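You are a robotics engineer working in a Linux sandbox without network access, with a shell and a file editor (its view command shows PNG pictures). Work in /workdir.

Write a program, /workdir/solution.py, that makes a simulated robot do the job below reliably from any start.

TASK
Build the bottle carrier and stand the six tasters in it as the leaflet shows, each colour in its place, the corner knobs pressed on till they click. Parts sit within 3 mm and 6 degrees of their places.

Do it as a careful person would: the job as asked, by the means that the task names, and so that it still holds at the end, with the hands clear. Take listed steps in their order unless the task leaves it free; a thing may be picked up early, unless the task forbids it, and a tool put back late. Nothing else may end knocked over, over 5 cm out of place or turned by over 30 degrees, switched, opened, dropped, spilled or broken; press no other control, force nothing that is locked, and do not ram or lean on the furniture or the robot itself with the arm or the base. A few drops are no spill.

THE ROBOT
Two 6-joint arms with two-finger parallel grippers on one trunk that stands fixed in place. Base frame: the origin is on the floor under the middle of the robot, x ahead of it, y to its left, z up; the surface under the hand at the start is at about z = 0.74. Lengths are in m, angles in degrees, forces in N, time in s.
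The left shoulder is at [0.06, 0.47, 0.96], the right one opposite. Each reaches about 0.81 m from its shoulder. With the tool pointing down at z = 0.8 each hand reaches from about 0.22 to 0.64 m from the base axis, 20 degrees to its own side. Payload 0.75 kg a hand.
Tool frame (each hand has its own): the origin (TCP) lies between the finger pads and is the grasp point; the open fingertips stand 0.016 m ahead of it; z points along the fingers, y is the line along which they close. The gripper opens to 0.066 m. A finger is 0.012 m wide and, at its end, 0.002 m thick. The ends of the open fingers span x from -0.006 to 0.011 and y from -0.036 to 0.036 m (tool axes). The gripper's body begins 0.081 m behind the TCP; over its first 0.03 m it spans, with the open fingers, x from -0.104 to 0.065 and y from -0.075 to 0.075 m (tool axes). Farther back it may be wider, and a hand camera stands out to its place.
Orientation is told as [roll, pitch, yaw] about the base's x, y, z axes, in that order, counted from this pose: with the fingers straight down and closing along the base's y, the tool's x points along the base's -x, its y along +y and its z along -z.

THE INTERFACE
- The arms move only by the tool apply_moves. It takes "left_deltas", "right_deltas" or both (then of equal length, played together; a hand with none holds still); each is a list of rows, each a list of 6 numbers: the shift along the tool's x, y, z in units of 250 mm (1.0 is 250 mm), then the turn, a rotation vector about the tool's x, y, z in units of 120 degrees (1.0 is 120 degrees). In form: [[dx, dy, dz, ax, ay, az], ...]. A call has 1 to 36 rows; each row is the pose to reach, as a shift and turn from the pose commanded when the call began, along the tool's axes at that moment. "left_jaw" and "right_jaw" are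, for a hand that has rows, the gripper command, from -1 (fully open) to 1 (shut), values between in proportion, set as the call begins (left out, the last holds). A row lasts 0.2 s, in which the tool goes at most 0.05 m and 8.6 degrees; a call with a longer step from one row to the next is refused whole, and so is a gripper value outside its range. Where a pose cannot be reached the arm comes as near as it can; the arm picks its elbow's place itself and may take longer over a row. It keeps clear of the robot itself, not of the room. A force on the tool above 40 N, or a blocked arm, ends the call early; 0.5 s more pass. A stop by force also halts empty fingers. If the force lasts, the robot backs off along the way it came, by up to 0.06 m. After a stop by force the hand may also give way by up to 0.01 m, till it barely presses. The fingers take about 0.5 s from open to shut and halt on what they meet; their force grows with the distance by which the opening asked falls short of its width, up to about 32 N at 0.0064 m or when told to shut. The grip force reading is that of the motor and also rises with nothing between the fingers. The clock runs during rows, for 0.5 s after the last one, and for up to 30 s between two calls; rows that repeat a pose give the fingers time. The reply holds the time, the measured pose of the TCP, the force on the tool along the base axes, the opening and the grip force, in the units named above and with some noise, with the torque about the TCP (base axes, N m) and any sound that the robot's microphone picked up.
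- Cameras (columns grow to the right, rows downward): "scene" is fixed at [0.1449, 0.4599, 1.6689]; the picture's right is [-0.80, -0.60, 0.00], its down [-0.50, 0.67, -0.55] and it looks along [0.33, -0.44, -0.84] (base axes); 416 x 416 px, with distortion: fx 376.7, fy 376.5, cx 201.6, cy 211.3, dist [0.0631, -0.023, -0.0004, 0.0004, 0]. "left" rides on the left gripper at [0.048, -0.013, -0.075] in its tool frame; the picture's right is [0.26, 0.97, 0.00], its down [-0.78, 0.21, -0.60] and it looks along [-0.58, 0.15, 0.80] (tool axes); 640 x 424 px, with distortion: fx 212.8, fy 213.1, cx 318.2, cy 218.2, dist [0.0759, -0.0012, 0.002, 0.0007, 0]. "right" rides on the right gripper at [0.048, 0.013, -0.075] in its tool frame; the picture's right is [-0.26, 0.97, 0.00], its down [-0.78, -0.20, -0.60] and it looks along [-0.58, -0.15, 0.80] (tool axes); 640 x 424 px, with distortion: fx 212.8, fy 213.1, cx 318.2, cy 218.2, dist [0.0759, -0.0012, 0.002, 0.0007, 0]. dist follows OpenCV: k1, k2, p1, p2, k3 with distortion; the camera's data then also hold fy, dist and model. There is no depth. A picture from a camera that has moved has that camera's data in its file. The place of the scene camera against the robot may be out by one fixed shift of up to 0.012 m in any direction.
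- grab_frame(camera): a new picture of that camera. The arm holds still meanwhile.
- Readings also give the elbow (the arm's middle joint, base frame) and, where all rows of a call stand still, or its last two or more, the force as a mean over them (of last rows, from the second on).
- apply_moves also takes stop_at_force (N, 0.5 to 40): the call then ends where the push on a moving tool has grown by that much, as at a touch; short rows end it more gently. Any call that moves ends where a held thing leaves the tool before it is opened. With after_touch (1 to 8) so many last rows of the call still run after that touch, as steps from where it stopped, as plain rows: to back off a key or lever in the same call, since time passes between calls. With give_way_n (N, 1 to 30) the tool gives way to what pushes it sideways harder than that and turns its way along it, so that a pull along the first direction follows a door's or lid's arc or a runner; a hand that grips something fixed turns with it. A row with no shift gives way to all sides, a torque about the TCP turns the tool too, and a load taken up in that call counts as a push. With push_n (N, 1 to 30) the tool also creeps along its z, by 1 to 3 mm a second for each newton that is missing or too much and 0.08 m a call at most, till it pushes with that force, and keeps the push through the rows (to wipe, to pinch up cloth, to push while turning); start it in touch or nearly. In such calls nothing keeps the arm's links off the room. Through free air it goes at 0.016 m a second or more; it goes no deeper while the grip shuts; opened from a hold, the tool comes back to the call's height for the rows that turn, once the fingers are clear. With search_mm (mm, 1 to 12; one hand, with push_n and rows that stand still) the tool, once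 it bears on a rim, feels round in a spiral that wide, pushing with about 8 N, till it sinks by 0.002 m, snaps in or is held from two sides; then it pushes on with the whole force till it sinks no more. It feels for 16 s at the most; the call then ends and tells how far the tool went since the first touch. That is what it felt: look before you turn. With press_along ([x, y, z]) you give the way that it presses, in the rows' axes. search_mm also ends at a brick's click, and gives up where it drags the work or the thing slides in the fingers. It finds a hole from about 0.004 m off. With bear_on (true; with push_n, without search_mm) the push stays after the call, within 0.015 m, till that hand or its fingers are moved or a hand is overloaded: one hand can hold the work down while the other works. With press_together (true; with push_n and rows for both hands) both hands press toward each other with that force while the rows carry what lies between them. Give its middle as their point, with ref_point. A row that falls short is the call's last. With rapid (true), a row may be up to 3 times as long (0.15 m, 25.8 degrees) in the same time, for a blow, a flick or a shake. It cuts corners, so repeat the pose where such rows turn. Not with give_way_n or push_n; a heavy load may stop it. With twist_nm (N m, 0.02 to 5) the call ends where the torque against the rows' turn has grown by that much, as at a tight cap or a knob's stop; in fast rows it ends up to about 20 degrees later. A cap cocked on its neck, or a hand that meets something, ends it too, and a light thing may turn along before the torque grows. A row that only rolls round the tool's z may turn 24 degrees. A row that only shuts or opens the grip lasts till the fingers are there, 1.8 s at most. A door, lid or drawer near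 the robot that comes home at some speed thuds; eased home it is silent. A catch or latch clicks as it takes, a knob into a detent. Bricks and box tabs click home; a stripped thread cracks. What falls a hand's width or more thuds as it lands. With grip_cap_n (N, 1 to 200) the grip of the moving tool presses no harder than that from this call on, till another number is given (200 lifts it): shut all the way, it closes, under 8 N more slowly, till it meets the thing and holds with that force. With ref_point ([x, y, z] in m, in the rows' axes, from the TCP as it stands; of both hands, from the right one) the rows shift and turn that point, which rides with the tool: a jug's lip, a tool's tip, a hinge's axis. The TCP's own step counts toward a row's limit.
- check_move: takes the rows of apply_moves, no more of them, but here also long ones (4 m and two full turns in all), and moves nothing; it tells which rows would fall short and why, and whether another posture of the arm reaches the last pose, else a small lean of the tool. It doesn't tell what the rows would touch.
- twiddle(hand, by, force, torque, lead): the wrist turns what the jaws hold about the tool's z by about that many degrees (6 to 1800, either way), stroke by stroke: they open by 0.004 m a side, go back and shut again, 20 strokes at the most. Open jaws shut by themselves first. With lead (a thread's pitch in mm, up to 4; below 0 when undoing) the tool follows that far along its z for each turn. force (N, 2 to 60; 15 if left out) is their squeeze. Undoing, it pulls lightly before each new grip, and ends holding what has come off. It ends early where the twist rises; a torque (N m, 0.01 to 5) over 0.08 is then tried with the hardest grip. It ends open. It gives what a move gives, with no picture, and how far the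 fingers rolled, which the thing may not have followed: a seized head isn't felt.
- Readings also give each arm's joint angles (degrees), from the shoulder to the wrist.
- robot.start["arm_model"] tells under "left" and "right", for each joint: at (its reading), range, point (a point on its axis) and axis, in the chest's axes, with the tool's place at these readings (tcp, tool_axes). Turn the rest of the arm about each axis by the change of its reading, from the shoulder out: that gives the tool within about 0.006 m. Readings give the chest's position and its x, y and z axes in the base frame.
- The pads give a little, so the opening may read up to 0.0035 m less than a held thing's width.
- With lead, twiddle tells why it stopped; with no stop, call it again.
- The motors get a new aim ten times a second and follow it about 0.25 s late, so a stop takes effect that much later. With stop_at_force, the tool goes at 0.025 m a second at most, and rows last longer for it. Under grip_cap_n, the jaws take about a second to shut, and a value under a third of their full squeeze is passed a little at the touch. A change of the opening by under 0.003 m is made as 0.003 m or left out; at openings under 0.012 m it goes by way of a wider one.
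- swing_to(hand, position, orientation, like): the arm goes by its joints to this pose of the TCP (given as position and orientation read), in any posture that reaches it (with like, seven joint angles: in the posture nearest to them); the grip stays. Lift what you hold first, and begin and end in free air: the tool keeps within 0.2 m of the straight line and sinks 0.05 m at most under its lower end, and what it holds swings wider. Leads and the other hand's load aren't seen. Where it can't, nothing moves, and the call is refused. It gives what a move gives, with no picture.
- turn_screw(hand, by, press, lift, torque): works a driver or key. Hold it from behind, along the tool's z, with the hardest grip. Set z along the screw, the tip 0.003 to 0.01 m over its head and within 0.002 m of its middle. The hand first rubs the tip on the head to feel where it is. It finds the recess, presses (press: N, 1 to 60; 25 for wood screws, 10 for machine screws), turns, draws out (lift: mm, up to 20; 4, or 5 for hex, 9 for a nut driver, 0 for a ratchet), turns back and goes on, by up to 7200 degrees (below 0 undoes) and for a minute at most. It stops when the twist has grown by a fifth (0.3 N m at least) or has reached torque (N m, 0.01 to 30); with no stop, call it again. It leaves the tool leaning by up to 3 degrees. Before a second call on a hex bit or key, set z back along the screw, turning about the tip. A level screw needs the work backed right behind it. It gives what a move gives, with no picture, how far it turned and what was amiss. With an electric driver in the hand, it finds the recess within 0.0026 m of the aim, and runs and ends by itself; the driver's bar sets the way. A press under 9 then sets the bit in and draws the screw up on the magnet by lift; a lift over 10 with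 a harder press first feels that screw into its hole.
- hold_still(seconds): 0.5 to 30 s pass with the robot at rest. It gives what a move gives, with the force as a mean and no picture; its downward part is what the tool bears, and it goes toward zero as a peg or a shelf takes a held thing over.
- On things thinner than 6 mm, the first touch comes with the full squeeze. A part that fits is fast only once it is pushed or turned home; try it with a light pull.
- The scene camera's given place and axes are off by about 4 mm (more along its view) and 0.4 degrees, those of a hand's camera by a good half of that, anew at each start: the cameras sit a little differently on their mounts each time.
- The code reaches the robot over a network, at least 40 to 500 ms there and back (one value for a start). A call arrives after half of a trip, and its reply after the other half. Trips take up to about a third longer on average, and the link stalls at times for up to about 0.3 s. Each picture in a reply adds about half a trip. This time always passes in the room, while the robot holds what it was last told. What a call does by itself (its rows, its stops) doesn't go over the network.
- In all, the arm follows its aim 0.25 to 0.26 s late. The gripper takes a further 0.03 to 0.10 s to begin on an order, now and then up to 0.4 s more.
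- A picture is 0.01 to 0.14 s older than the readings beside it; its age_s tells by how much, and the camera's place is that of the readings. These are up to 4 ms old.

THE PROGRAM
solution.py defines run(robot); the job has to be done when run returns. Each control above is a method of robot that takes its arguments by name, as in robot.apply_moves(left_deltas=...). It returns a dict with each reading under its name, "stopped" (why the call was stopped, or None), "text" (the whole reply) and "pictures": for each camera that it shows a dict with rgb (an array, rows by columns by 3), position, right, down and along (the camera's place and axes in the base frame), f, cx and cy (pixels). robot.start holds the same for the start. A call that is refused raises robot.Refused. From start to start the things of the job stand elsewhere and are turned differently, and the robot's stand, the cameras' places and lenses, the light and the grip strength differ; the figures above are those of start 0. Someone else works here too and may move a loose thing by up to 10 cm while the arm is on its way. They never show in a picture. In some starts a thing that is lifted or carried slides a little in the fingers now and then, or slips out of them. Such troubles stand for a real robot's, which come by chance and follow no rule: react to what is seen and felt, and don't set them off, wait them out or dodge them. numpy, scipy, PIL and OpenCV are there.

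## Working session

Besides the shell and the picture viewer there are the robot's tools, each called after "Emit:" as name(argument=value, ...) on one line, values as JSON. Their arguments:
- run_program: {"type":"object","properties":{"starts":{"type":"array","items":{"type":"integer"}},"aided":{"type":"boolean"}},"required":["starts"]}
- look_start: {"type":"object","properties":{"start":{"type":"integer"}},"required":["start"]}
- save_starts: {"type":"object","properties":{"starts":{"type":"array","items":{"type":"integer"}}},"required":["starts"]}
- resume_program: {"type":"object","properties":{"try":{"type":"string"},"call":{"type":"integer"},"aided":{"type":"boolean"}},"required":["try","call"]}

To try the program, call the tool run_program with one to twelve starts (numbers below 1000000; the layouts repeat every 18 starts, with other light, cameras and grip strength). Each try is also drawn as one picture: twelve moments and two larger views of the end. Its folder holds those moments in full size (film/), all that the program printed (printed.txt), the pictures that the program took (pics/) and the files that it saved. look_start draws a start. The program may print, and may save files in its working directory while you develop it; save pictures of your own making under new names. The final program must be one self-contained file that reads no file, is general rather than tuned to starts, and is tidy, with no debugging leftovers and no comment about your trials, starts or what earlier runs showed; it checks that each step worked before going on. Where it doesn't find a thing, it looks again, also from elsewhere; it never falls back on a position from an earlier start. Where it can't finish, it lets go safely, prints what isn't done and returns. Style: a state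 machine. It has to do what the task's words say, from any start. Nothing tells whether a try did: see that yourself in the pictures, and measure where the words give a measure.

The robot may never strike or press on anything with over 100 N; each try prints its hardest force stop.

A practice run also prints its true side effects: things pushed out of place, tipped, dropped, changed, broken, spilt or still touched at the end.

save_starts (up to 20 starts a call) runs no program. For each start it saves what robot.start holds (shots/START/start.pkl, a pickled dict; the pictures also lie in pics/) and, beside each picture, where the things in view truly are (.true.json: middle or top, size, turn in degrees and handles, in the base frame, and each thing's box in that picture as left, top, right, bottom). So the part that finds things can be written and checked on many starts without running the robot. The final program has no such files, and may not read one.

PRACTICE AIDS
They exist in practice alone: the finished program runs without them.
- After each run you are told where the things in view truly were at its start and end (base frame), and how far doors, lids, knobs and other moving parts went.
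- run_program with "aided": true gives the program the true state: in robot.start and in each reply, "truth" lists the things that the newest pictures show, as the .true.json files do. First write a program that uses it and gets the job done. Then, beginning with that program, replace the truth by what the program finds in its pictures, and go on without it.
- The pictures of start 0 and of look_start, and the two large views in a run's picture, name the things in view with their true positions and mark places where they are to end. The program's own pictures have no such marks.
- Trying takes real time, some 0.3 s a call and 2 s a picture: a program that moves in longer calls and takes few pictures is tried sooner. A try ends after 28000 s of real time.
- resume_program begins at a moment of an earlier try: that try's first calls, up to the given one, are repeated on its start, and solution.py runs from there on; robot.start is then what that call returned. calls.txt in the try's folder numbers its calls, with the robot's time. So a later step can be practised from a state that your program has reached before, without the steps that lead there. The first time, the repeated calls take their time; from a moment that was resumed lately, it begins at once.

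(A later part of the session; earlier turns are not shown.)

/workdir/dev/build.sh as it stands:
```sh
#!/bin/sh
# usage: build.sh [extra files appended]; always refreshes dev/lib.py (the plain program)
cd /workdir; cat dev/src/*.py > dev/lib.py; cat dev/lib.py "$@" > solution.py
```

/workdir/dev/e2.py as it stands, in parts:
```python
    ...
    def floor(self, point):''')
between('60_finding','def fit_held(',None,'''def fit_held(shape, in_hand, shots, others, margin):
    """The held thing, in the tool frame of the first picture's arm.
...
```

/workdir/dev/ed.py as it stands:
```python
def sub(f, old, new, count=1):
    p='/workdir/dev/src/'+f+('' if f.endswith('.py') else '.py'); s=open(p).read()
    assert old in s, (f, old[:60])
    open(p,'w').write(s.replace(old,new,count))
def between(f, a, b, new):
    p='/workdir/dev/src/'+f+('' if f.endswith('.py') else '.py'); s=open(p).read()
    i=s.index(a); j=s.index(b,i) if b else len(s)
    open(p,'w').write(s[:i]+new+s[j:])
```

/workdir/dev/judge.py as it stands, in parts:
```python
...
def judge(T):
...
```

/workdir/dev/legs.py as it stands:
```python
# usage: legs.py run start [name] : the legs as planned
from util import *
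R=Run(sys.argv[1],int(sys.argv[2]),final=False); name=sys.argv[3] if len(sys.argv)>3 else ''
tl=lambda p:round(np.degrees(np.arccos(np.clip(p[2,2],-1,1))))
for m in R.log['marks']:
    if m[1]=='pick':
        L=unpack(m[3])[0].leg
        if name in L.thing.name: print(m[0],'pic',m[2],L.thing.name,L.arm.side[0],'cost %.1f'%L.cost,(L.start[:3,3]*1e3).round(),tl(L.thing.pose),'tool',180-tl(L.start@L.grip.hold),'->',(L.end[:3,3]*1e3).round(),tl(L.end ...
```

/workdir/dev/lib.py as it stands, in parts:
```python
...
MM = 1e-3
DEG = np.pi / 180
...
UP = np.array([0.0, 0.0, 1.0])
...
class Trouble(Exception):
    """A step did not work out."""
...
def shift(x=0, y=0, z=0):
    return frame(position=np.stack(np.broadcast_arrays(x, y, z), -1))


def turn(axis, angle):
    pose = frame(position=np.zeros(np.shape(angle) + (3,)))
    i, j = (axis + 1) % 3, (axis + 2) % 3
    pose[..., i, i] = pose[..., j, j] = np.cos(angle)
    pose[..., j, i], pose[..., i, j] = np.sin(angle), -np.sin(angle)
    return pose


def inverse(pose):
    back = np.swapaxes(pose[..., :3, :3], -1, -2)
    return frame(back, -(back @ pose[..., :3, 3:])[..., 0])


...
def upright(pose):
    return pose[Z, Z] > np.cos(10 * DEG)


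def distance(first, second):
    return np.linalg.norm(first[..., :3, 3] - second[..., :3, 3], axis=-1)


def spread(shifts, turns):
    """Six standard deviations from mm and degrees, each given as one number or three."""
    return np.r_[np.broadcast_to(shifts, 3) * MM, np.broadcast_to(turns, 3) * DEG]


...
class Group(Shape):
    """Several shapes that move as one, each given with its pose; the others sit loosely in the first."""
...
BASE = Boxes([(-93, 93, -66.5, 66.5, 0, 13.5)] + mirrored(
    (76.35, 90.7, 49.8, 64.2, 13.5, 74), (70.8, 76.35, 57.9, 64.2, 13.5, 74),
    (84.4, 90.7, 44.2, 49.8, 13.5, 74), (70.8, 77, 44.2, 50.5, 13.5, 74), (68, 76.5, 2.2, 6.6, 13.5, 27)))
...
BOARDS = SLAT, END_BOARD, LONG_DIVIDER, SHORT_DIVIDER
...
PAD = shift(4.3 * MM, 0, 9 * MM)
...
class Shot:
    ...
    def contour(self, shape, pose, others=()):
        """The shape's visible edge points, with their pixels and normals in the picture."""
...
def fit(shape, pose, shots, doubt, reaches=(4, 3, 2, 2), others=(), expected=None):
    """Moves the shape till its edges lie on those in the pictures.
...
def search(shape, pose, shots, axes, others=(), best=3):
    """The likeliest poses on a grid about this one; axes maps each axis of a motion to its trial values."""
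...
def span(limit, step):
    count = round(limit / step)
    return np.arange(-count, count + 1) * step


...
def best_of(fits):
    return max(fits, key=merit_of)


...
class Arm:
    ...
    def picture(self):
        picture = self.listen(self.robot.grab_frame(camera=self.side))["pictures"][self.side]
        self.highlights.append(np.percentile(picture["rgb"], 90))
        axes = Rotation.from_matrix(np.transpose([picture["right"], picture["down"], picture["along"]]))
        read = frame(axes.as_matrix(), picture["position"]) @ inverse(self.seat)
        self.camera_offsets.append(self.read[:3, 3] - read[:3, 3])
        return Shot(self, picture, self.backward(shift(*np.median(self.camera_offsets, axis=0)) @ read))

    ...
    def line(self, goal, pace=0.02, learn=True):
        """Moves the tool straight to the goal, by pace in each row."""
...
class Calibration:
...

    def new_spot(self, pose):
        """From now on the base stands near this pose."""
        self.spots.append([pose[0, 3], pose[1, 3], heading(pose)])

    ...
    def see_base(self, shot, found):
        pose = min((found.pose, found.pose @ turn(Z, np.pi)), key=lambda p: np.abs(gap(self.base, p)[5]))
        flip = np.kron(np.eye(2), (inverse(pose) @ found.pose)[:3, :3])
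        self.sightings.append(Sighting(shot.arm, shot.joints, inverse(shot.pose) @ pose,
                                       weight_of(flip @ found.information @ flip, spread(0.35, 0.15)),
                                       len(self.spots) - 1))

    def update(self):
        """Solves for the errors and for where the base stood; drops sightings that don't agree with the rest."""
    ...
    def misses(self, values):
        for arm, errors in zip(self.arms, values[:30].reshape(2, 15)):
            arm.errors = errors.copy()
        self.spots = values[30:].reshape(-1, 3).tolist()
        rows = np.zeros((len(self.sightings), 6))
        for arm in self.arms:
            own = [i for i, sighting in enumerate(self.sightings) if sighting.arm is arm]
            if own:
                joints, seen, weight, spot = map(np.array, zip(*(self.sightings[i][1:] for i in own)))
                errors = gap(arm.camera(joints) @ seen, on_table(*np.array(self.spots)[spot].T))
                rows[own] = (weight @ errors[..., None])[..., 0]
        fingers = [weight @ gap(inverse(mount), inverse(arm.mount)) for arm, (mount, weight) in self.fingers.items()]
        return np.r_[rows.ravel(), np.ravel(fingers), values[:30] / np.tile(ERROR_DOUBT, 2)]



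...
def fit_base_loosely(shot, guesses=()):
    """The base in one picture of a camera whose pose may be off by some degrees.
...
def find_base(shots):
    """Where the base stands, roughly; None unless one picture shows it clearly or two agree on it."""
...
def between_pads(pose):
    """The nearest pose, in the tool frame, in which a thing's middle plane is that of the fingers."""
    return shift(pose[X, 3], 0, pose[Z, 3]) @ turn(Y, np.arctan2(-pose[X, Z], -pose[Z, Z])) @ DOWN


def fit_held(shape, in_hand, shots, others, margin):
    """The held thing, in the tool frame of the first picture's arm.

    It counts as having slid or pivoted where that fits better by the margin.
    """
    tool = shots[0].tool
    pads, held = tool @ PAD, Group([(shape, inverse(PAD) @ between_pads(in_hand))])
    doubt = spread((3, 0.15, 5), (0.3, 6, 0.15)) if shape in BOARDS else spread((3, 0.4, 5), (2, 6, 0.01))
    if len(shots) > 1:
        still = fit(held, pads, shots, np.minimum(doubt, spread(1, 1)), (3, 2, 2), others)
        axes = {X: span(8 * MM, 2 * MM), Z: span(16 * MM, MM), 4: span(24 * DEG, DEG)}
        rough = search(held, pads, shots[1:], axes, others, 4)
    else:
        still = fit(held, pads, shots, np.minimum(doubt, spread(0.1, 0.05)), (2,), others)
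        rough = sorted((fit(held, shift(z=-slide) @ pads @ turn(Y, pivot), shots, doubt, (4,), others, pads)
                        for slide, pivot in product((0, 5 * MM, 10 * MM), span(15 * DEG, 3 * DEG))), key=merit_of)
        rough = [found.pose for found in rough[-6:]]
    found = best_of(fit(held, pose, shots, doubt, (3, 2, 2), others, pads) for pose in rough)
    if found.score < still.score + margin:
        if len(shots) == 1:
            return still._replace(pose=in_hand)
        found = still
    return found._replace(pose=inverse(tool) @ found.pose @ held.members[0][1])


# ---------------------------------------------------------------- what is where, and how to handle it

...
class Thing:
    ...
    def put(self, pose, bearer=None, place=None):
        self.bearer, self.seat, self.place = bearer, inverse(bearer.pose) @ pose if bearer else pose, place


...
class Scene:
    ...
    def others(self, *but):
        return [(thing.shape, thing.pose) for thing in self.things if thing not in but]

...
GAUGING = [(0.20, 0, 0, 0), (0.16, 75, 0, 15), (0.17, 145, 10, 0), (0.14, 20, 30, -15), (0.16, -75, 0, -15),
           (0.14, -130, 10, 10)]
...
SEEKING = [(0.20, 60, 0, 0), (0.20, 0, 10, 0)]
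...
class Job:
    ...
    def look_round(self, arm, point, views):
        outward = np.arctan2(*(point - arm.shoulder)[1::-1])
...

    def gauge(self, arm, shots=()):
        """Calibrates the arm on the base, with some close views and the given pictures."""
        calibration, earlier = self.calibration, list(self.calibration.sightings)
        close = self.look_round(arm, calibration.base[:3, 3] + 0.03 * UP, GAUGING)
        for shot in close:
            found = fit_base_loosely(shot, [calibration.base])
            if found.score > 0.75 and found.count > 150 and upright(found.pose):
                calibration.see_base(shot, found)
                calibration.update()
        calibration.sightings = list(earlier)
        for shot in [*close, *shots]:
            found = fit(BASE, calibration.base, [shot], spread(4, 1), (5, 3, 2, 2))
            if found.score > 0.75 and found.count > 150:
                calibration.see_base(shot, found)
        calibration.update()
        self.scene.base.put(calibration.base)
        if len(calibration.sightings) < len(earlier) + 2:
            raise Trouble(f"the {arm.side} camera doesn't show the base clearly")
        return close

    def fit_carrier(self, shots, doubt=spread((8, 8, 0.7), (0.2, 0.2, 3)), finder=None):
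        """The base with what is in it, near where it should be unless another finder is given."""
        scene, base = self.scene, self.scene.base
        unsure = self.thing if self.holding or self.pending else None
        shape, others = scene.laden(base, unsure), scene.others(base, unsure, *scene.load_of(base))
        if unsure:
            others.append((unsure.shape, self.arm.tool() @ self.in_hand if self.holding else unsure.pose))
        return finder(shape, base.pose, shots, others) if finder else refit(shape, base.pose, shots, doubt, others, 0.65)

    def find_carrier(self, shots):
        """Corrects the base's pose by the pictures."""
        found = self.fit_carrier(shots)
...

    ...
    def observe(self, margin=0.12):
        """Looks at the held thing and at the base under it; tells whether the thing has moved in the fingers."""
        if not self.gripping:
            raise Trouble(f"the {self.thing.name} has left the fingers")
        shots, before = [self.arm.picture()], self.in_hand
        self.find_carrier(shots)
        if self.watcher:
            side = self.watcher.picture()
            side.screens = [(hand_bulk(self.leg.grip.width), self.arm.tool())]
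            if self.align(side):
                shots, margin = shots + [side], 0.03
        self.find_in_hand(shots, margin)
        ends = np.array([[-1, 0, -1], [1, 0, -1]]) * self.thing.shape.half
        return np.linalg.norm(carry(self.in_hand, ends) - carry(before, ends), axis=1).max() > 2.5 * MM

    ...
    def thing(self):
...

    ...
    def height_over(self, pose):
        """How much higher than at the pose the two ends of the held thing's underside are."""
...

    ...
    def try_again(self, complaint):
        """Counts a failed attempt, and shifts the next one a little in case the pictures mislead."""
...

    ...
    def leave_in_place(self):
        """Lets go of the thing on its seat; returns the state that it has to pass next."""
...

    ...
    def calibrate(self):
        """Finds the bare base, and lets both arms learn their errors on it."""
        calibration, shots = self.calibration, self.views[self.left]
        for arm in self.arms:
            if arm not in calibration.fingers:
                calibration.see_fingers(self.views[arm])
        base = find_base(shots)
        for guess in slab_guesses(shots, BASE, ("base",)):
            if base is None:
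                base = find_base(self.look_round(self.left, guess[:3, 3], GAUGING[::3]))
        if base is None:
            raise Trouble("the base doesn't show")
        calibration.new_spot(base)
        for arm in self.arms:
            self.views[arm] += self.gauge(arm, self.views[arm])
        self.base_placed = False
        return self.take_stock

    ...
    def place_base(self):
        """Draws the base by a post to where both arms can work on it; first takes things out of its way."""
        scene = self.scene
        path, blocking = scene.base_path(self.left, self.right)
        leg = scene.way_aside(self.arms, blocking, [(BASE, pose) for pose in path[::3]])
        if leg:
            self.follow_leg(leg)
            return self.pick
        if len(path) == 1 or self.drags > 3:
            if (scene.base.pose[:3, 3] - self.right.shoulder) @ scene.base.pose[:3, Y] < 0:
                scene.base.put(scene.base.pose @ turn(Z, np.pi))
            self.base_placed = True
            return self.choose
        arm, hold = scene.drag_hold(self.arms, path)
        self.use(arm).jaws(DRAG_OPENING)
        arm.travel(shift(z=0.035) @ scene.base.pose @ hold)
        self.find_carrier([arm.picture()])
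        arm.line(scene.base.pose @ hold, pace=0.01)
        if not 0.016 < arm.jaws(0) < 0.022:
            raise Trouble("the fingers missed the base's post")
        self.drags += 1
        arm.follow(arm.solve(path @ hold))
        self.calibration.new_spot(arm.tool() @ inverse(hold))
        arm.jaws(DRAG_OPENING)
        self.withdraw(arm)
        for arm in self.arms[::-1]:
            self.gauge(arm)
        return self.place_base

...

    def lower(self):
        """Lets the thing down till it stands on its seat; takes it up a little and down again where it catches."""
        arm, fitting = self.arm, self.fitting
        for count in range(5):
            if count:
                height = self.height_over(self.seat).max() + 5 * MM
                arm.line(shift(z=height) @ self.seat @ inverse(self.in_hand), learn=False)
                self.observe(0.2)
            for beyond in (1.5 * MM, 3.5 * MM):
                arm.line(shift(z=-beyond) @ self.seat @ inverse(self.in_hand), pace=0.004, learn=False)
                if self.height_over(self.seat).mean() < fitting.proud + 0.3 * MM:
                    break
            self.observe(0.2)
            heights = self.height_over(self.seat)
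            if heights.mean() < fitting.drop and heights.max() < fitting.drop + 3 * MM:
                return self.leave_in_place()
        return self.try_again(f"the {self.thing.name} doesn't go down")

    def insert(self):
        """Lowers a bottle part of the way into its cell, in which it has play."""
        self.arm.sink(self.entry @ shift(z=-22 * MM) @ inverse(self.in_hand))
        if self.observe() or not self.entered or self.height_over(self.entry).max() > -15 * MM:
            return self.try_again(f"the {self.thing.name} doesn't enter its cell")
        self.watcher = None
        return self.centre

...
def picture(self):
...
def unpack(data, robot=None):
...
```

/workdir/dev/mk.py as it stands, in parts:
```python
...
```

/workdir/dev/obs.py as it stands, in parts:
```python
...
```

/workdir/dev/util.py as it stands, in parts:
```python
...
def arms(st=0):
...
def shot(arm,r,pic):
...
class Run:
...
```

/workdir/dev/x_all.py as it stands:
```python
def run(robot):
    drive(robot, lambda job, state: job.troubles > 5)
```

```bash
cd /workdir/dev; cat judge.py; grep -n -B8 -A3 "TROUBLE" ../runs/043_start57/said.txt | cut -c1-140; for s in 19 57 40; do echo $s; awk '/^\[.*bottle/{p=1} p' ../runs/043_start$s/said.txt | grep "seated\|centre\|check" | cut -c1-70 | paste - - - | cut -c1-150; done
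```

```text
# usage: judge.py N... : end-state errors from the aided truth in log.pkl
import sys,glob,pickle,numpy as np
from collections import namedtuple
P=([('end board',x,0,30,90) for x in(-80.7,80.7)]+[('side slat',0,y,z,0) for z in(15,45) for y in(54.2,-54.2)]+[('long divider',0,0,22,0)]
 +[('short divider',x,0,22,90) for x in(-26.25,26.25)]+[('corner knob',x,y,69,0) for x in(-83.5,83.5) for y in(57,-57)]
 +[(c+' taster bottle',s*x,s*26.25,48,None) for s in(1,-1) for x,c in((-52.5,'berry'),(0,'ginger'),(52.5,'lime'))])
def judge(T):
    b=[t for t in T if 'base' in t['name']][0]; a=np.radians(b['yaw']); R=np.array([[np.cos(a),np.sin(a)],[-np.sin(a),np.cos(a)]]); out=[]
    for t in T:
        if t is b: continue
        c=[p for p in P if p[0]==t['name']]
        if not c: continue
        r=np.r_[R@(np.array(t['centre'][:2])-b['centre'][:2]),t['centre'][2]-.7538]*1e3
        p=min(c,key=lambda p:np.linalg.norm(r-p[1:4])); d=r-p[1:4]
        y=0 if p[4] is None or 'knob' in p[0] else (t['yaw']-b['yaw']-p[4]+90)%180-90
        out.append((t['name'],d,y,t.get('tilt',0)))
    return out
if __name__=='__main__':
    A={}
    for n in sys.argv[1:]:
        for d in sorted(glob.glob(f'/workdir/runs/{int(n):03d}_*')):
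            try: L=pickle.load(open(d+'/log.pkl','rb'))
            except Exception: continue
            T=L['truth'][-1]; T=T['things'] if isinstance(T,dict) else T
            if not any('base' in t['name'] for t in T): continue
            o=judge(T); bad=[(n_[:8],e.round(1).tolist(),y,t) for n_,e,y,t in o if np.linalg.norm(e)>2.6 or abs(y)>4 or t>3]
            print(d[-11:],len(o),bad[:4])
            if len(bad)<3:
                for n_,e,y,t in o: A.setdefault(n_.split()[-1] if 'bottle' in n_ else n_,[]).append(np.r_[np.abs(e),np.linalg.norm(e),abs(y),t])
    for k,v in A.items(): v=np.array(v); print(k,len(v),'mean',v.mean(0).round(1),'max',v.max(0).round(1))
240-  find_again pic220 0.84 483 [-0.1 -0.1  0.3  0.2 -0.1 -0. ]
241-[641 set_down yellow bottle r pic221]
242-  find_again pic224 0.76 815 [-1.6 -0.7  1.1  0.6 -1.1 -0. ]
243-[653 choose yellow bottle r pic225]
244-[653 pick knob r pic225]
245-  find_again pic225 0.88 90 [ 1.   0.5 -0.8 -1.1 -2.3  0. ]
246-  find_again pic226 0.64 90 [-0.  -0.5  0.9 -0.3  0.  -0. ]
247-  find_again pic226 0.78 182 [-0.   0.3 -0.5  0.4 -1.   0. ]
248:TROUBLE pick something is in the right hand's way
249-[661 recover knob r pic227]
250-[669 survey knob r pic227]
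251-[705 take_stock knob r pic244]
19
[633 check knob r pic212]	  seated 0.90 [ 0.2  0.1  1.1  0.   0.6 -0. ]	[659 centre red bottle r pic220]
[667 check red bottle r pic221]	  seated 0.50 [-1.3  0.2 -0.2  0.   0.   0. ]	[698 centre yellow bottle r pic229]
[705 check yellow bottle r pic230]	  seated 0.69 [-1.5 -0.8 -0.2 -0.  -0.   0. ]	[730 centre green bottle r pic238]
[736 check green bottle r pic239]	  seated 0.60 [-1.1 -0.5  0.   0.   0.   0. ]	[763 centre green bottle r pic247]
[773 check green bottle r pic248]	  seated 0.58 [-0.2 -1.3 -0.   0.   0.  -0. ]	[802 centre red bottle l pic256]
[810 check red bottle l pic257]	  seated 0.53 [ 0.4  1.2  0.1 -0.   0.   0. ]	[883 centre yellow bottle r pic277]
[894 check yellow bottle r pic278]	  seated 0.61 [ 0.5 -0.3  0.1 -0.  -0.  -0. ]	
57
[763 check knob r pic259]	  seated 0.93 [ 0.7  0.2  0.  -0.4  1.3  0. ]	[790 centre green bottle r pic267]
[797 check green bottle r pic268]	  seated 0.67 [-0.7 -0.4  2.2 -0.5  0.8 -0. ]	[825 centre yellow bottle l pic276]
[832 check yellow bottle l pic277]	  seated 0.69 [-1.1  0.5 -0.  -0.  -0.  -0. ]	[864 centre red bottle r pic285]
[870 check red bottle r pic286]	  seated 0.64 [ 1.   0.2 -0.   0.   0.   0. ]	[898 centre red bottle r pic294]
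[904 check red bottle r pic295]	  seated 0.65 [ 0.6  0.5  0.1 -0.  -0.   0. ]	[934 centre yellow bottle r pic303]
[941 check yellow bottle r pic304]	  seated 0.67 [ 0.1  0.2 -0.1  0.   0.  -0. ]	[989 centre green bottle l pic318]
[1003 centre green bottle l pic321]	[1017 centre green bottle l pic324]	[1024 check green bottle l pic325]
  seated 0.63 [ 0.5 -0.2 -0.1 -0.  -0.   0. ]		
40
[690 centre green bottle r pic235]	[698 check green bottle r pic236]	  seated 0.68 [ 0.5 -0.5  1.6  1.  -0.9 -0. ]
[728 centre yellow bottle r pic244]	[734 check yellow bottle r pic245]	  seated 0.58 [ 0.6  0.3 -0.   0.   0.   0. ]
[759 centre red bottle r pic253]	[766 check red bottle r pic254]	  seated 0.63 [-0.3  0.1  0.1 -0.  -0.   0. ]
[793 centre yellow bottle r pic262]	[802 check yellow bottle r pic263]	  seated 0.66 [-1.  -0.4 -0.   0.  -0.  -0. ]
[830 centre green bottle r pic271]	[838 check green bottle r pic272]	  seated 0.64 [ 1.3 -0.4 -0.1  0.  -0.  -0. ]
[908 centre red bottle r pic292]	[914 check red bottle r pic293]	  seated 0.63 [ 0.7 -0.7  0.4 -0.   0.  -0. ]
```

```bash
cd /workdir/dev; export OMP_NUM_THREADS=1; cat > t_tmp.py <<'EOF'
import pickle,sys,numpy as np
from judge import *
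for s in (19,57,40):
    L=pickle.load(open(f'/workdir/runs/043_start{s}/log.pkl','rb'))
    T=L['truth'][-1]; T=T['things'] if isinstance(T,dict) else T
    print(s,[(n[:3],e[:2].round(1).tolist()) for n,e,y,t in judge(T) if 'bottle' in n])
EOF
python t_tmp.py; python obs.py 43 57 225 226 >/dev/null; sed -n '/^\[653 pick/,/^\[763 check/p' ../runs/043_start57/said.txt | cut -c1-120; python legs.py 43 57 knob | tail -8
```

```text
19 [('ber', [0.8, 2.4]), ('gin', [0.3, -0.2]), ('lim', [-0.1, -1.3]), ('lim', [0.9, -0.8]), ('gin', [0.7, 0.1]), ('ber', [0.5, 0.5])]
57 [('ber', [-0.2, -0.7]), ('gin', [-0.3, -0.1]), ('lim', [0.8, -1.2]), ('lim', [-0.5, -0.8]), ('gin', [0.5, -0.9]), ('ber', [0.5, -1.2])]
40 [('ber', [-0.3, -0.4]), ('gin', [-1.5, -0.0]), ('lim', [0.8, -0.4]), ('lim', [-1.4, -0.9]), ('gin', [-1.7, -0.1]), ('ber', [-0.7, 0.1])]
[653 pick knob r pic225]
  find_again pic225 0.88 90 [ 1.   0.5 -0.8 -1.1 -2.3  0. ]
  find_again pic226 0.64 90 [-0.  -0.5  0.9 -0.3  0.  -0. ]
  find_again pic226 0.78 182 [-0.   0.3 -0.5  0.4 -1.   0. ]
TROUBLE pick something is in the right hand's way
[661 recover knob r pic227]
[669 survey knob r pic227]
[705 take_stock knob r pic244]
[710 choose knob r pic246]
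[710 pick knob r pic246]
  find_again pic246 0.82 80 [-0.6 -0.2  0.6  1.  -1.3  0. ]
  find_again pic247 0.75 77 [ 0.5  0.3  0.4 -0.5 -1.  -0. ]
  find_again pic247 0.76 156 [-0.7 -0.1  0.6  0.6  0.1 -0. ]
[722 set_down knob r pic248]
  find_again pic251 0.97 260 [ 0.  0. -0. -0. -0. -0.]
[734 choose knob r pic252]
[734 pick knob r pic252]
  find_again pic252 0.85 86 [ 0.8  0.2  1.5  1.9 -1.5  0. ]
  find_again pic253 0.87 80 [-0.4 -0.7 -0.9  0.7 -0.2  0. ]
  find_again pic253 0.84 166 [ 0.2  0.3  0.3  0.  -0.2  0. ]
[742 bring knob r pic254]
[744 inspect knob r pic254]
  pic254 n745 [ 0.9  0.7 20.5 -0.1 -1.3  0. ]  B0.71 [ 0.8 -0.3 -0.1] H0.97  F -1.4 
[745 aim knob r pic255]
  pic255 n747 [ 0.8  0.3 15.  -0.1 -0.3 -0.1]  B0.70 [0.1 0.5 0.1] H0.93  F -1.9 
[747 dip knob r pic256]
  pic256 n749 [-0.3 -0.1  1.7 -0.2  0.3  0.2]  B0.67 [ 0.6 -0.1 -0.2] H0.83  F -0.2 
[749 lower knob r pic257]
  pic257 n751 [ 0.4 -0.1  1.4  0.1 -0.5 -0. ]  B0.65 [-0.1 -0.   0. ] H0.76  F 2.1 
[752 press knob r pic258]
  press 10.0 [-0.9, -2.5, 11.9] [ 0.1 -0.4 -0.5]
  SOUND heard: snap
  press 14.0 [-2.0, -5.0, 15.1] [ 0.3 -0.5 -1.4]
  press -0.0 [6.3, 11.2, -0.3] [-0.1 -0.3 -1. ]
[763 check knob r pic259]
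495 pic 187 knob r cost 2.5 [ 385. -255.  757.] 0 tool 0 -> [384. -15. 822.] 0 tool 0 PLACE
530 pic 196 knob r cost 2.5 [ 294. -247.  748.] 1 tool 0 -> [271.   2. 821.] 0 tool 0 PLACE
571 pic 207 knob r cost 5.5 [ 355. -128.  757.] 0 tool 32 -> [296. 167. 821.] 0 tool 32 PLACE
653 pic 225 knob r cost 9.8 [ 606. -257.  748.] 2 tool 8 -> [520. -95. 758.] 0 tool 8 
710 pic 246 knob r cost 10.0 [ 610. -256.  749.] 4 tool 16 -> [ 385. -230.  758.] 0 tool 16 
734 pic 252 knob r cost 7.1 [ 387. -228.  757.] 1 tool 40 -> [406. 150. 822.] 0 tool 40 PLACE
```

View /workdir/v/a.png

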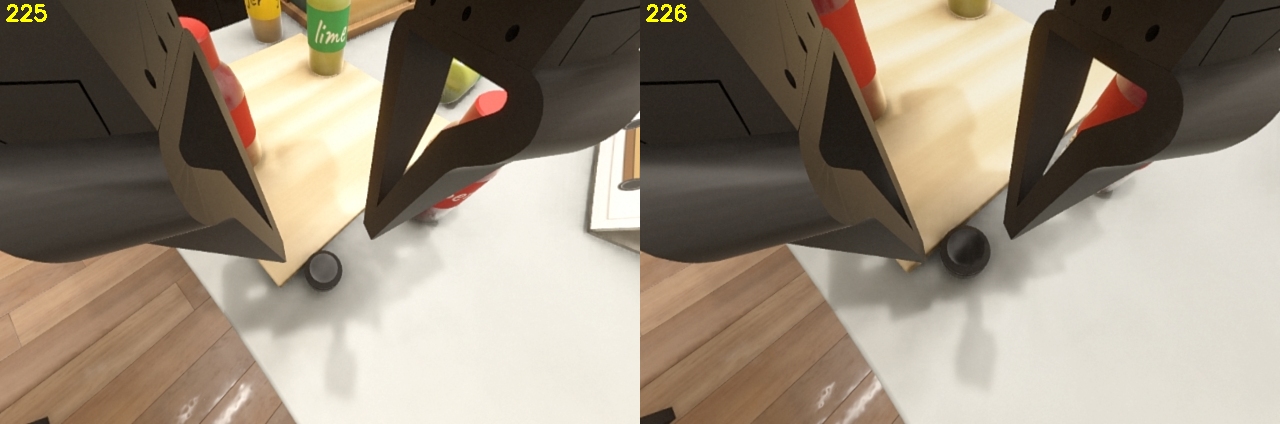

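```bash
cd /workdir/dev; cat > e_tmp.py <<'EOF'
from ed import *
sub('50_calibration', '''    def new_spot(self, pose):
''', '''    def forget_base(self):
        self.sightings, self.spots = [], []
        for arm in self.arms:
            arm.errors[:9] = 0

    def new_spot(self, pose):
''')
sub('80_job', '''    def fit_carrier(self, shots''', '''    def gauge_both(self, first, second, surveyed):
        """Calibrates both arms, and makes sure that the base has stood still meanwhile."""
        for arm in first, second:
            self.views[arm] = self.views[arm] + self.gauge(arm, self.views[arm] if surveyed else ())
        base = self.scene.base.pose
        found = fit(BASE, base, self.look_round(first, base[:3, 3] + 0.04 * UP, SEEKING), spread(4, 1), (5, 3, 2, 2))
        if found.score < 0.6 or distance(found.pose, base) > 4 * MM:
            raise Trouble("the base has moved")

    def fit_carrier(self, shots''')
sub('80_job', '''        base = find_base(shots)
        for guess''', '''        calibration.forget_base()
        base = find_base(shots)
        for guess''')
sub('80_job', '''        for arm in self.arms:
            self.views[arm] += self.gauge(arm, self.views[arm])
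        self.base_placed''', '''        self.gauge_both(self.left, self.right, surveyed=True)
        self.base_placed''')
sub('80_job', '''        for arm in self.arms[::-1]:
            self.gauge(arm)
''', '''        self.gauge_both(self.right, self.left, surveyed=False)
''')
sub('80_job', '''                shots, margin = shots + [side], 0.03
''', '''                shots.append(side)
''')
between('60_finding', 'def fit_held(', None, '''def fit_held(shape, in_hand, shots, others, margin):
    """The held thing, in the tool frame of the first picture's arm; a second picture shows it from the side.

    It counts as having slid or pivoted where enough of it shows and that fits better by the margin.
    """
    tool = shots[0].tool
    pads, held = tool @ PAD, Group([(shape, inverse(PAD) @ between_pads(in_hand))])
    doubt = spread((3, 0.15, 5), (0.3, 6, 0.15)) if shape in BOARDS else spread((3, 0.4, 5), (2, 6, 0.01))
    sides = [shot for shot in shots[1:] if len(shot.contour(held, pads, others)[0]) > 60]
    shots = shots[:1] + sides
    if sides:
        still = fit(held, pads, shots, np.minimum(doubt, spread(1, 1)), (3, 2, 2), others)
        axes = {X: span(8 * MM, 2 * MM), Z: span(16 * MM, MM), 4: span(24 * DEG, DEG)}
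        rough, margin = search(held, pads, sides, axes, others, 4), max(margin / 2, 0.03)
    else:
        still = fit(held, pads, shots, np.minimum(doubt, spread(0.1, 0.05)), (2,), others)
        rough = sorted((fit(held, shift(z=-slide) @ pads @ turn(Y, pivot), shots, doubt, (4,), others, pads)
                        for slide, pivot in product((0, 5 * MM, 10 * MM), span(15 * DEG, 3 * DEG))), key=merit_of)
        rough = [found.pose for found in rough[-6:]]
    found = best_of(fit(held, pose, shots, doubt, (3, 2, 2), others, pads) for pose in rough)
    if found.score < max(still.score + margin, 0.5) or min(found.count, still.count) < 30:
        if not sides:
            return still._replace(pose=in_hand)
        found = still
    return found._replace(pose=inverse(tool) @ found.pose @ held.members[0][1])
''')
between('80_job', '    def lower(self):', '    def insert(self):', '''    def lower(self):
        """Lets the thing down till it stands on its seat; takes it up a little and down again where it catches."""
        arm, fitting = self.arm, self.fitting
        for count in range(5):
            if count:
                height = self.height_over(self.seat).max() + 5 * MM
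                arm.line(shift(z=height) @ self.seat @ inverse(self.in_hand), learn=False)
                self.find_carrier([arm.picture()])
            for beyond in (1.5 * MM, 3.5 * MM):
                arm.line(shift(z=-beyond) @ self.seat @ inverse(self.in_hand), pace=0.004, learn=False)
                if self.height_over(self.seat).mean() < fitting.proud + 0.3 * MM:
                    break
            heights = self.height_over(self.seat)
            if heights.mean() < fitting.drop and heights.max() < fitting.drop + 3 * MM:
                return self.leave_in_place()
        return self.try_again(f"the {self.thing.name} doesn't go down")

''')
EOF
python e_tmp.py; ./build.sh; cat hook.py >> lib.py; export OMP_NUM_THREADS=1
cat > t_tmp.py <<'EOF'
from util import *
import re,collections
C=collections.defaultdict(list)
for n,st in [(43,19),(43,57),(43,40),(43,44),(41,70),(41,61)]:
    R=Run(n,st,final=False); state=''
    for l in open(R.d+'/said.txt'):
        if l.startswith('['): state=l.split()[1]
        m=re.match(r'\s+pic(\d+) n',l)
        if not m or state=='lower': continue
        k=int(m[1]); job=unpack(R.log['obs'][k]); s=R[k]; S=job.scene
        C[(job.thing.name.split()[-1] if 'bottle' in job.thing.name else job.thing.name,state)].append(len(s.contour(job.thing.shape,s.tool@job.in_hand,S.others(job.thing))[0]))
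for k in sorted(C): print(k,len(C[k]),np.percentile(C[k],[0,10,50,100]))
EOF
python t_tmp.py
```

```text
('bottle', 'centre') 20 [ 76.  140.7 165.  190. ]
('bottle', 'insert') 34 [ 67.   84.3 192.5 221. ]
('bottle', 'inspect') 34 [ 71.   98.3 192.  221. ]
('end board', 'aim') 18 [70.  72.  75.5 83. ]
('end board', 'dip') 26 [ 62.   67.   73.5 101. ]
('end board', 'inspect') 14 [72.  73.6 77.5 83. ]
('knob', 'aim') 27 [44. 49. 54. 60.]
('knob', 'dip') 21 [44. 49. 54. 60.]
('knob', 'inspect') 25 [44. 49. 55. 60.]
('long divider', 'aim') 7 [75.  75.6 77.  80. ]
('long divider', 'dip') 12 [55.  63.4 73.5 80. ]
('long divider', 'inspect') 6 [76.  76.5 77.  80. ]
('short divider', 'aim') 18 [65. 65. 66. 74.]
('short divider', 'dip') 28 [43. 49. 65. 73.]
('short divider', 'inspect') 14 [64. 65. 66. 74.]
('slat', 'aim') 32 [57.  61.2 65.  86. ]
('slat', 'dip') 52 [49. 53. 61. 85.]
('slat', 'inspect') 28 [57.  61.7 65.  86. ]
```

```bash
cd /workdir/dev; cat > e_tmp.py <<'EOF'
from ed import *
between('80_job', '    def gauge(self, arm', '    def fit_carrier(', '''    def gauge(self, arm):
        """Calibrates the arm on the base, with some close views and its other pictures of the base in this spot."""
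        calibration, earlier = self.calibration, list(self.calibration.sightings)
        close = self.look_round(arm, calibration.base[:3, 3] + 0.03 * UP, GAUGING)
        self.views[arm] += close
        for shot in close:
            found = fit_base_loosely(shot, [calibration.base])
            if found.score > 0.75 and found.count > 150 and upright(found.pose):
                calibration.see_base(shot, found)
                calibration.update()
        calibration.sightings = list(earlier)
        for shot in self.views[arm]:
            found = fit(BASE, calibration.base, [shot], spread(4, 1), (5, 3, 2, 2))
            if found.score > 0.75 and found.count > 150:
                calibration.see_base(shot, found)
        calibration.update()
        self.scene.base.put(calibration.base)
        if len(calibration.sightings) < len(earlier) + 2:
            raise Trouble(f"the {arm.side} camera doesn't show the base clearly")

    def gauge_both(self, first, second):
        """Calibrates both arms, and makes sure that the base has stood still meanwhile."""
        self.gauge(first)
        self.gauge(second)
        base = self.scene.base.pose
        found = fit(BASE, base, self.look_round(first, base[:3, 3] + 0.04 * UP, SEEKING), spread(4, 1), (5, 3, 2, 2))
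        if found.score < 0.6 or distance(found.pose, base) > 4 * MM:
            raise Trouble("the base has moved")

''')
sub('80_job', "self.gauge_both(self.left, self.right, surveyed=True)", "self.gauge_both(self.left, self.right)")
sub('80_job', "        self.gauge_both(self.right, self.left, surveyed=False)\n", "        self.views = {arm: [] for arm in self.arms}\n        self.gauge_both(self.right, self.left)\n")
EOF
python e_tmp.py; ./build.sh; cat hook.py >> lib.py; export OMP_NUM_THREADS=1; cat stat.py; python stat.py 43 | head -30; python - <<'EOF'
import pickle,collections
for s in (19,57,40):
    L=pickle.load(open(f'/workdir/runs/043_start{s}/log.pkl','rb')); c=L['cpu']; A=collections.Counter()
    for a,b in zip(c,c[1:]): A[a[0]]+=b[1]-a[1]
    print(s,'cpu',round(c[-1][1]),'wall',round(c[-1][3]-c[0][3]),'MB',c[-1][2],[(k,round(v)) for k,v in A.most_common(9)])
EOF
```

```text
import sys,pickle,glob,collections,re
for d in sorted(glob.glob('/workdir/runs/%03d_*'%int(sys.argv[1]))):
    try: L=pickle.load(open(d+'/log.pkl','rb'))
    except Exception: print(d,'no log'); continue
    c=L['cpu']; T=collections.Counter()
    for a,b in zip(c,c[1:]): T[a[0]]+=b[1]-a[1]
    n=collections.Counter(m[1] for m in L['marks']); S=L['said']
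    print(d[14:],'cpu %.0f wall %.0f mem %d'%(c[-1][1],c[-1][3]-c[0][3],c[-1][2]),'picks',n['pick'],'retries',n['inspect']-n['bring'],'snaps',sum('snap' in s for s in S),'thuds',sum('thud' in s for s in S),'last',L['marks'][-1][1],'' if len(sys.argv)<3 else {k:round(v) for k,v in T.most_common(7)})
    last=''
    for s in S:
        if s.startswith('['): last=s
        if s.startswith(('TROUBLE','ERROR')) or 'SOUND' in s and 'snap' not in s: print('   ',last,s[:110].replace('\n','|'))
043_start19 cpu 274 wall 1349 mem 684 picks 22 retries 1 snaps 4 thuds 0 last finish 
043_start40 cpu 226 wall 1240 mem 686 picks 22 retries 1 snaps 4 thuds 0 last finish 
043_start44 cpu 213 wall 1108 mem 664 picks 13 retries 1 snaps 0 thuds 0 last recover 
    [481 lower short divider l pic178] TROUBLE lower the base isn't where it was
    [515 lower short divider l pic191] TROUBLE lower the base isn't where it was
    [573 check short divider l pic210] TROUBLE check the short divider doesn't show in its place
    [628 pick short divider l pic231] TROUBLE pick the short divider isn't where it was
    [679 pick short divider l pic251] TROUBLE pick the short divider isn't where it was
    [730 pick short divider l pic271] TROUBLE pick the short divider isn't where it was
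043_start49 cpu 160 wall 694 mem 456 picks 0 retries 0 snaps 0 thuds 0 last recover 
    [64 place_base  pic29] TROUBLE place_base the base isn't where it was
    [113 calibrate  pic47] TROUBLE calibrate the right camera doesn't show the base clearly
    [184 calibrate  pic76] TROUBLE calibrate the right camera doesn't show the base clearly
    [255 calibrate  pic105] TROUBLE calibrate the right camera doesn't show the base clearly
    [326 calibrate  pic134] TROUBLE calibrate the right camera doesn't show the base clearly
    [397 calibrate  pic163] TROUBLE calibrate the right camera doesn't show the base clearly
043_start57 cpu 327 wall 1515 mem 677 picks 23 retries 4 snaps 4 thuds 0 last finish 
    [653 pick knob r pic225] TROUBLE pick something is in the right hand's way
19 cpu 274 wall 1349 MB 684 [('choose', 126), ('calibrate', 24), ('check', 22), ('take_stock', 17), ('place_base', 16), ('inspect', 16), ('dip', 15), ('aim', 9), ('lower', 7)]
57 cpu 327 wall 1515 MB 677 [('choose', 150), ('place_base', 38), ('take_stock', 24), ('check', 23), ('calibrate', 19), ('inspect', 17), ('dip', 13), ('aim', 10), ('insert', 9)]
40 cpu 226 wall 1240 MB 686 [('choose', 56), ('reroute', 25), ('check', 21), ('calibrate', 19), ('take_stock', 18), ('inspect', 16), ('place_base', 15), ('dip', 15), ('aim', 10)]
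```

```bash
cd /workdir; rm -f dev/e_tmp.py; python dev/mk.py dev/x_all.py; rm -rf /tmp/src_044; cp -r dev/src /tmp/src_044
```

```text
(no output)
```

Emit:
run_program(starts=[49,44,50,51,53], aided=true)

```text
start 49: the program ran to its end; ended at 3297 s after 1114 calls; force stops 0; side effects: none; picture: runs/044_start49/film.png
truly, at the start (base frame, m): carrier base middle [0.409, 0.088, 0.782], turned 20.0 degrees; side slat middle [0.317, 0.32, 0.765], turned -85.0 degrees; side slat middle [0.353, 0.323, 0.765], turned -85.0 degrees; side slat middle [0.389, 0.326, 0.765], turned -85.0 degrees; side slat middle [0.425, 0.33, 0.765], turned -85.0 degrees; long divider middle [0.46, 0.333, 0.772], turned -85.0 degrees; short divider middle [0.496, 0.336, 0.772], turned -85.0 degrees; short divider middle [0.532, 0.339, 0.772], turned -85.0 degrees; end board middle [0.568, 0.343, 0.78], turned -85.0 degrees; end board middle [0.604, 0.346, 0.78], turned -85.0 degrees; berry taster bottle middle [0.641, -0.066, 0.78], turned 74.0 degrees; ginger taster bottle middle [0.661, -0.236, 0.762], turned -86.0 degrees; lime taster bottle middle [0.474, -0.156, 0.798], turned 28.0 degrees; lime taster bottle middle [0.517, -0.057, 0.798], turned -14.0 degrees; ginger taster bottle middle [0.283, -0.194, 0.788], turned -79.0 degrees; berry taster bottle middle [0.302, -0.26, 0.788], turned 172.0 degrees
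truly, at the end (base frame, m): carrier base middle [0.372, 0.053, 0.782], turned 8.0 degrees; side slat middle [0.364, 0.107, 0.769], turned 8.0 degrees; side slat middle [0.378, -0.001, 0.769], turned 7.0 degrees; side slat middle [0.364, 0.107, 0.799], turned 8.0 degrees; side slat middle [0.379, -0.001, 0.799], turned 7.0 degrees; long divider middle [0.372, 0.053, 0.776], turned 8.0 degrees; short divider middle [0.398, 0.057, 0.776], turned 99.0 degrees; short divider middle [0.346, 0.05, 0.776], turned 98.0 degrees; end board middle [0.291, 0.043, 0.784], turned -83.0 degrees; end board middle [0.452, 0.064, 0.784], turned 98.0 degrees; berry taster bottle middle [0.428, 0.034, 0.802], turned 7.0 degrees; ginger taster bottle middle [0.374, 0.027, 0.802], turned -69.0 degrees; lime taster bottle middle [0.322, 0.021, 0.802], turned 29.0 degrees; lime taster bottle middle [0.419, 0.087, 0.802], turned 30.0 degrees; ginger taster bottle middle [0.368, 0.079, 0.802], turned 175.0 degrees; berry taster bottle middle [0.316, 0.072, 0.802], turned -158.0 degrees
set_down: the right arm didn't get there: stopped in row 5 (right hand): the held thing left the tool; the commanded pose is now the measured one
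bring: the right arm didn't get there: stopped in row 5 (right hand): the held thing left the tool; the commanded pose is now the measured one

start 44: the program ran to its end; ended at 2839 s after 1203 calls; force stops 0; side effects: none; picture: runs/044_start44/film.png
truly, at the start (base frame, m): carrier base middle [0.405, 0.046, 0.782], turned 11.0 degrees; side slat middle [0.314, 0.311, 0.765], turned -96.0 degrees; side slat middle [0.35, 0.307, 0.765], turned -96.0 degrees; side slat middle [0.385, 0.304, 0.765], turned -96.0 degrees; side slat middle [0.421, 0.3, 0.765], turned -96.0 degrees; long divider middle [0.457, 0.297, 0.772], turned -96.0 degrees; short divider middle [0.493, 0.293, 0.772], turned -96.0 degrees; short divider middle [0.529, 0.29, 0.772], turned -96.0 degrees; end board middle [0.565, 0.286, 0.78], turned -96.0 degrees; end board middle [0.6, 0.283, 0.78], turned -96.0 degrees; berry taster bottle middle [0.485, -0.314, 0.798], turned -52.0 degrees; ginger taster bottle middle [0.693, -0.327, 0.762], turned -94.0 degrees; lime taster bottle middle [0.424, -0.054, 0.765], turned -8.0 degrees; lime taster bottle middle [0.586, -0.249, 0.798], turned 156.0 degrees; ginger taster bottle middle [0.337, -0.302, 0.788], turned -154.0 degrees; berry taster bottle middle [0.454, -0.193, 0.798], turned -122.0 degrees
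truly, at the end (base frame, m): carrier base middle [0.35, 0.042, 0.782], turned 5.0 degrees; side slat middle [0.344, 0.096, 0.769], turned 5.0 degrees; side slat middle [0.355, -0.012, 0.769], turned 5.0 degrees; side slat middle [0.344, 0.096, 0.799], turned 5.0 degrees; side slat middle [0.355, -0.012, 0.799], turned 5.0 degrees; long divider middle [0.35, 0.042, 0.776], turned 5.0 degrees; short divider middle [0.376, 0.044, 0.776], turned 97.0 degrees; end board middle [0.27, 0.034, 0.784], turned -85.0 degrees; end board middle [0.43, 0.049, 0.784], turned 95.0 degrees; berry taster bottle middle [0.405, 0.022, 0.802], turned 158.0 degrees; ginger taster bottle middle [0.354, 0.016, 0.802], turned -168.0 degrees; lime taster bottle middle [0.299, 0.01, 0.802], turned 37.0 degrees; lime taster bottle middle [0.4, 0.073, 0.802], turned -174.0 degrees; ginger taster bottle middle [0.347, 0.068, 0.802], turned -124.0 degrees; berry taster bottle middle [0.294, 0.063, 0.802], turned -107.0 degrees; corner knob middle [0.261, 0.091, 0.823], turned 9.0 degrees
pick: the knob isn't where it was

start 50: the program ran to its end; ended at 2207 s after 800 calls; force stops 0; side effects: none; picture: runs/044_start50/film.png
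truly, at the start (base frame, m): carrier base middle [0.45, 0.026, 0.782], turned 68.0 degrees; side slat middle [0.301, 0.32, 0.765], turned -87.0 degrees; side slat middle [0.337, 0.322, 0.765], turned -87.0 degrees; side slat middle [0.373, 0.324, 0.765], turned -87.0 degrees; side slat middle [0.409, 0.326, 0.765], turned -87.0 degrees; long divider middle [0.445, 0.328, 0.772], turned -87.0 degrees; short divider middle [0.481, 0.33, 0.772], turned -87.0 degrees; short divider middle [0.517, 0.332, 0.772], turned -87.0 degrees; end board middle [0.553, 0.334, 0.78], turned -87.0 degrees; end board middle [0.589, 0.336, 0.78], turned -87.0 degrees; berry taster bottle middle [0.29, -0.114, 0.762], turned -128.0 degrees; ginger taster bottle middle [0.292, -0.372, 0.788], turned 59.0 degrees; lime taster bottle middle [0.692, -0.28, 0.762], turned -90.0 degrees; lime taster bottle middle [0.418, -0.231, 0.798], turned 130.0 degrees; ginger taster bottle middle [0.538, -0.342, 0.798], turned -34.0 degrees; berry taster bottle middle [0.276, -0.208, 0.762], turned 93.0 degrees
truly, at the end (base frame, m): carrier base middle [0.363, 0.046, 0.782], turned 62.0 degrees; side slat middle [0.411, 0.02, 0.769], turned -118.0 degrees; side slat middle [0.315, 0.071, 0.769], turned -118.0 degrees; side slat middle [0.41, 0.02, 0.799], turned -118.0 degrees; side slat middle [0.316, 0.071, 0.799], turned -118.0 degrees; long divider middle [0.363, 0.045, 0.776], turned -118.0 degrees; short divider middle [0.375, 0.069, 0.776], turned 152.0 degrees; short divider middle [0.351, 0.022, 0.776], turned 152.0 degrees; end board middle [0.401, 0.117, 0.784], turned -28.0 degrees; end board middle [0.325, -0.025, 0.784], turned -28.0 degrees; berry taster bottle middle [0.29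, -0.114, 0.762], turned -128.0 degrees; ginger taster bottle middle [0.292, -0.372, 0.788], turned 59.0 degrees; lime taster bottle middle [0.692, -0.28, 0.762], turned -90.0 degrees; lime taster bottle middle [0.418, -0.231, 0.798], turned 130.0 degrees; ginger taster bottle middle [0.538, -0.342, 0.798], turned -34.0 degrees; berry taster bottle middle [0.276, -0.208, 0.762], turned 93.0 degrees
choose: there is no way to bring a knob to its place
choose: there is no way to bring a knob to its place
choose: there is no way to bring a knob to its place
choose: there is no way to bring a knob to its place
choose: there is no way to bring a knob to its place
choose: there is no way to bring a knob to its place

start 51: the program ran to its end; ended at 2043 s after 896 calls; force stops 0; side effects: none; picture: runs/044_start51/film.png
truly, at the start (base frame, m): carrier base middle [0.503, 0.011, 0.782], turned 66.0 degrees; side slat middle [0.31, 0.246, 0.765], turned -80.0 degrees; side slat middle [0.345, 0.252, 0.765], turned -80.0 degrees; side slat middle [0.381, 0.258, 0.765], turned -80.0 degrees; side slat middle [0.416, 0.264, 0.765], turned -80.0 degrees; long divider middle [0.452, 0.27, 0.772], turned -80.0 degrees; short divider middle [0.487, 0.276, 0.772], turned -80.0 degrees; short divider middle [0.523, 0.282, 0.772], turned -80.0 degrees; end board middle [0.558, 0.288, 0.78], turned -80.0 degrees; end board middle [0.594, 0.294, 0.78], turned -80.0 degrees; berry taster bottle middle [0.342, -0.28, 0.798], turned -50.0 degrees; ginger taster bottle middle [0.619, -0.43, 0.788], turned 101.0 degrees; lime taster bottle middle [0.543, -0.315, 0.798], turned 0.0 degrees; lime taster bottle middle [0.437, -0.248, 0.798], turned -55.0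 degrees; ginger taster bottle middle [0.355, -0.12, 0.762], turned 2.0 degrees; berry taster bottle middle [0.47, -0.351, 0.798], turned 21.0 degrees
truly, at the end (base frame, m): carrier base middle [0.363, 0.056, 0.782], turned -8.0 degrees; side slat middle [0.37, 0.109, 0.769], turned -8.0 degrees; side slat middle [0.355, 0.002, 0.769], turned -8.0 degrees; side slat middle [0.37, 0.11, 0.799], turned -8.0 degrees; side slat middle [0.355, 0.002, 0.799], turned -8.0 degrees; long divider middle [0.363, 0.056, 0.776], turned -8.0 degrees; short divider middle [0.337, 0.059, 0.776], turned 82.0 degrees; short divider middle [0.389, 0.052, 0.776], turned 80.0 degrees; end board middle [0.282, 0.067, 0.784], turned 82.0 degrees; end board middle [0.443, 0.045, 0.784], turned 82.0 degrees; berry taster bottle middle [0.411, 0.023, 0.802], turned -155.0 degrees; ginger taster bottle middle [0.368, 0.083, 0.802], turned -109.0 degrees; lime taster bottle middle [0.307, 0.037, 0.802], turned 0.0 degrees; lime taster bottle middle [0.42, 0.075, 0.802], turned 5.0 degrees; ginger taster bottle middle [0.359, 0.029, 0.802], turned -123.0 degrees; berry taster bottle middle [0.316, 0.09, 0.802], turned 67.0 degrees

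start 53: the program ran to its end; ended at 2834 s after 1114 calls; force stops 0; side effects: none; picture: runs/044_start53/film.png
truly, at the start (base frame, m): carrier base middle [0.49, 0.146, 0.782], turned -134.0 degrees; side slat middle [0.315, 0.374, 0.765], turned -88.0 degrees; side slat middle [0.351, 0.375, 0.765], turned -88.0 degrees; side slat middle [0.387, 0.377, 0.765], turned -88.0 degrees; side slat middle [0.423, 0.378, 0.765], turned -88.0 degrees; long divider middle [0.459, 0.38, 0.772], turned -88.0 degrees; short divider middle [0.495, 0.381, 0.772], turned -88.0 degrees; short divider middle [0.531, 0.382, 0.772], turned -88.0 degrees; end board middle [0.567, 0.384, 0.78], turned -88.0 degrees; end board middle [0.603, 0.385, 0.78], turned -88.0 degrees; berry taster bottle middle [0.535, -0.257, 0.798], turned -56.0 degrees; ginger taster bottle middle [0.461, -0.327, 0.798], turned -25.0 degrees; lime taster bottle middle [0.301, -0.335, 0.788], turned 91.0 degrees; lime taster bottle middle [0.578, -0.108, 0.798], turned -80.0 degrees; ginger taster bottle middle [0.625, -0.287, 0.788], turned -156.0 degrees; berry taster bottle middle [0.258, -0.211, 0.762], turned -88.0 degrees
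truly, at the end (base frame, m): carrier base middle [0.359, 0.057, 0.782], turned -117.0 degrees; side slat middle [0.311, 0.081, 0.769], turned -117.0 degrees; side slat middle [0.407, 0.033, 0.799], turned -117.0 degrees; side slat middle [0.31, 0.082, 0.799], turned -117.0 degrees; long divider middle [0.358, 0.056, 0.776], turned -117.0 degrees; short divider middle [0.37, 0.08, 0.776], turned -24.0 degrees; end board middle [0.395, 0.129, 0.784], turned -27.0 degrees; end board middle [0.322, -0.015, 0.784], turned -27.0 degrees; berry taster bottle middle [0.408, 0.092, 0.802], turned 168.0 degrees; ginger taster bottle middle [0.381, 0.045, 0.802], turned 4.0 degrees; lime taster bottle middle [0.358, -0.003, 0.802], turned 91.0 degrees; lime taster bottle middle [0.358, 0.115, 0.802], turned -20.0 degrees; ginger taster bottle middle [0.334, 0.069, 0.802], turned -125.0 degrees; berry taster bottle middle [0.311, 0.022, 0.802], turned 101.0 degrees; corner knob middle [0.447, 0.106, 0.823], turned -158.0 degrees; corner knob middle [0.345, 0.158, 0.823], turned -21.0 degrees
```

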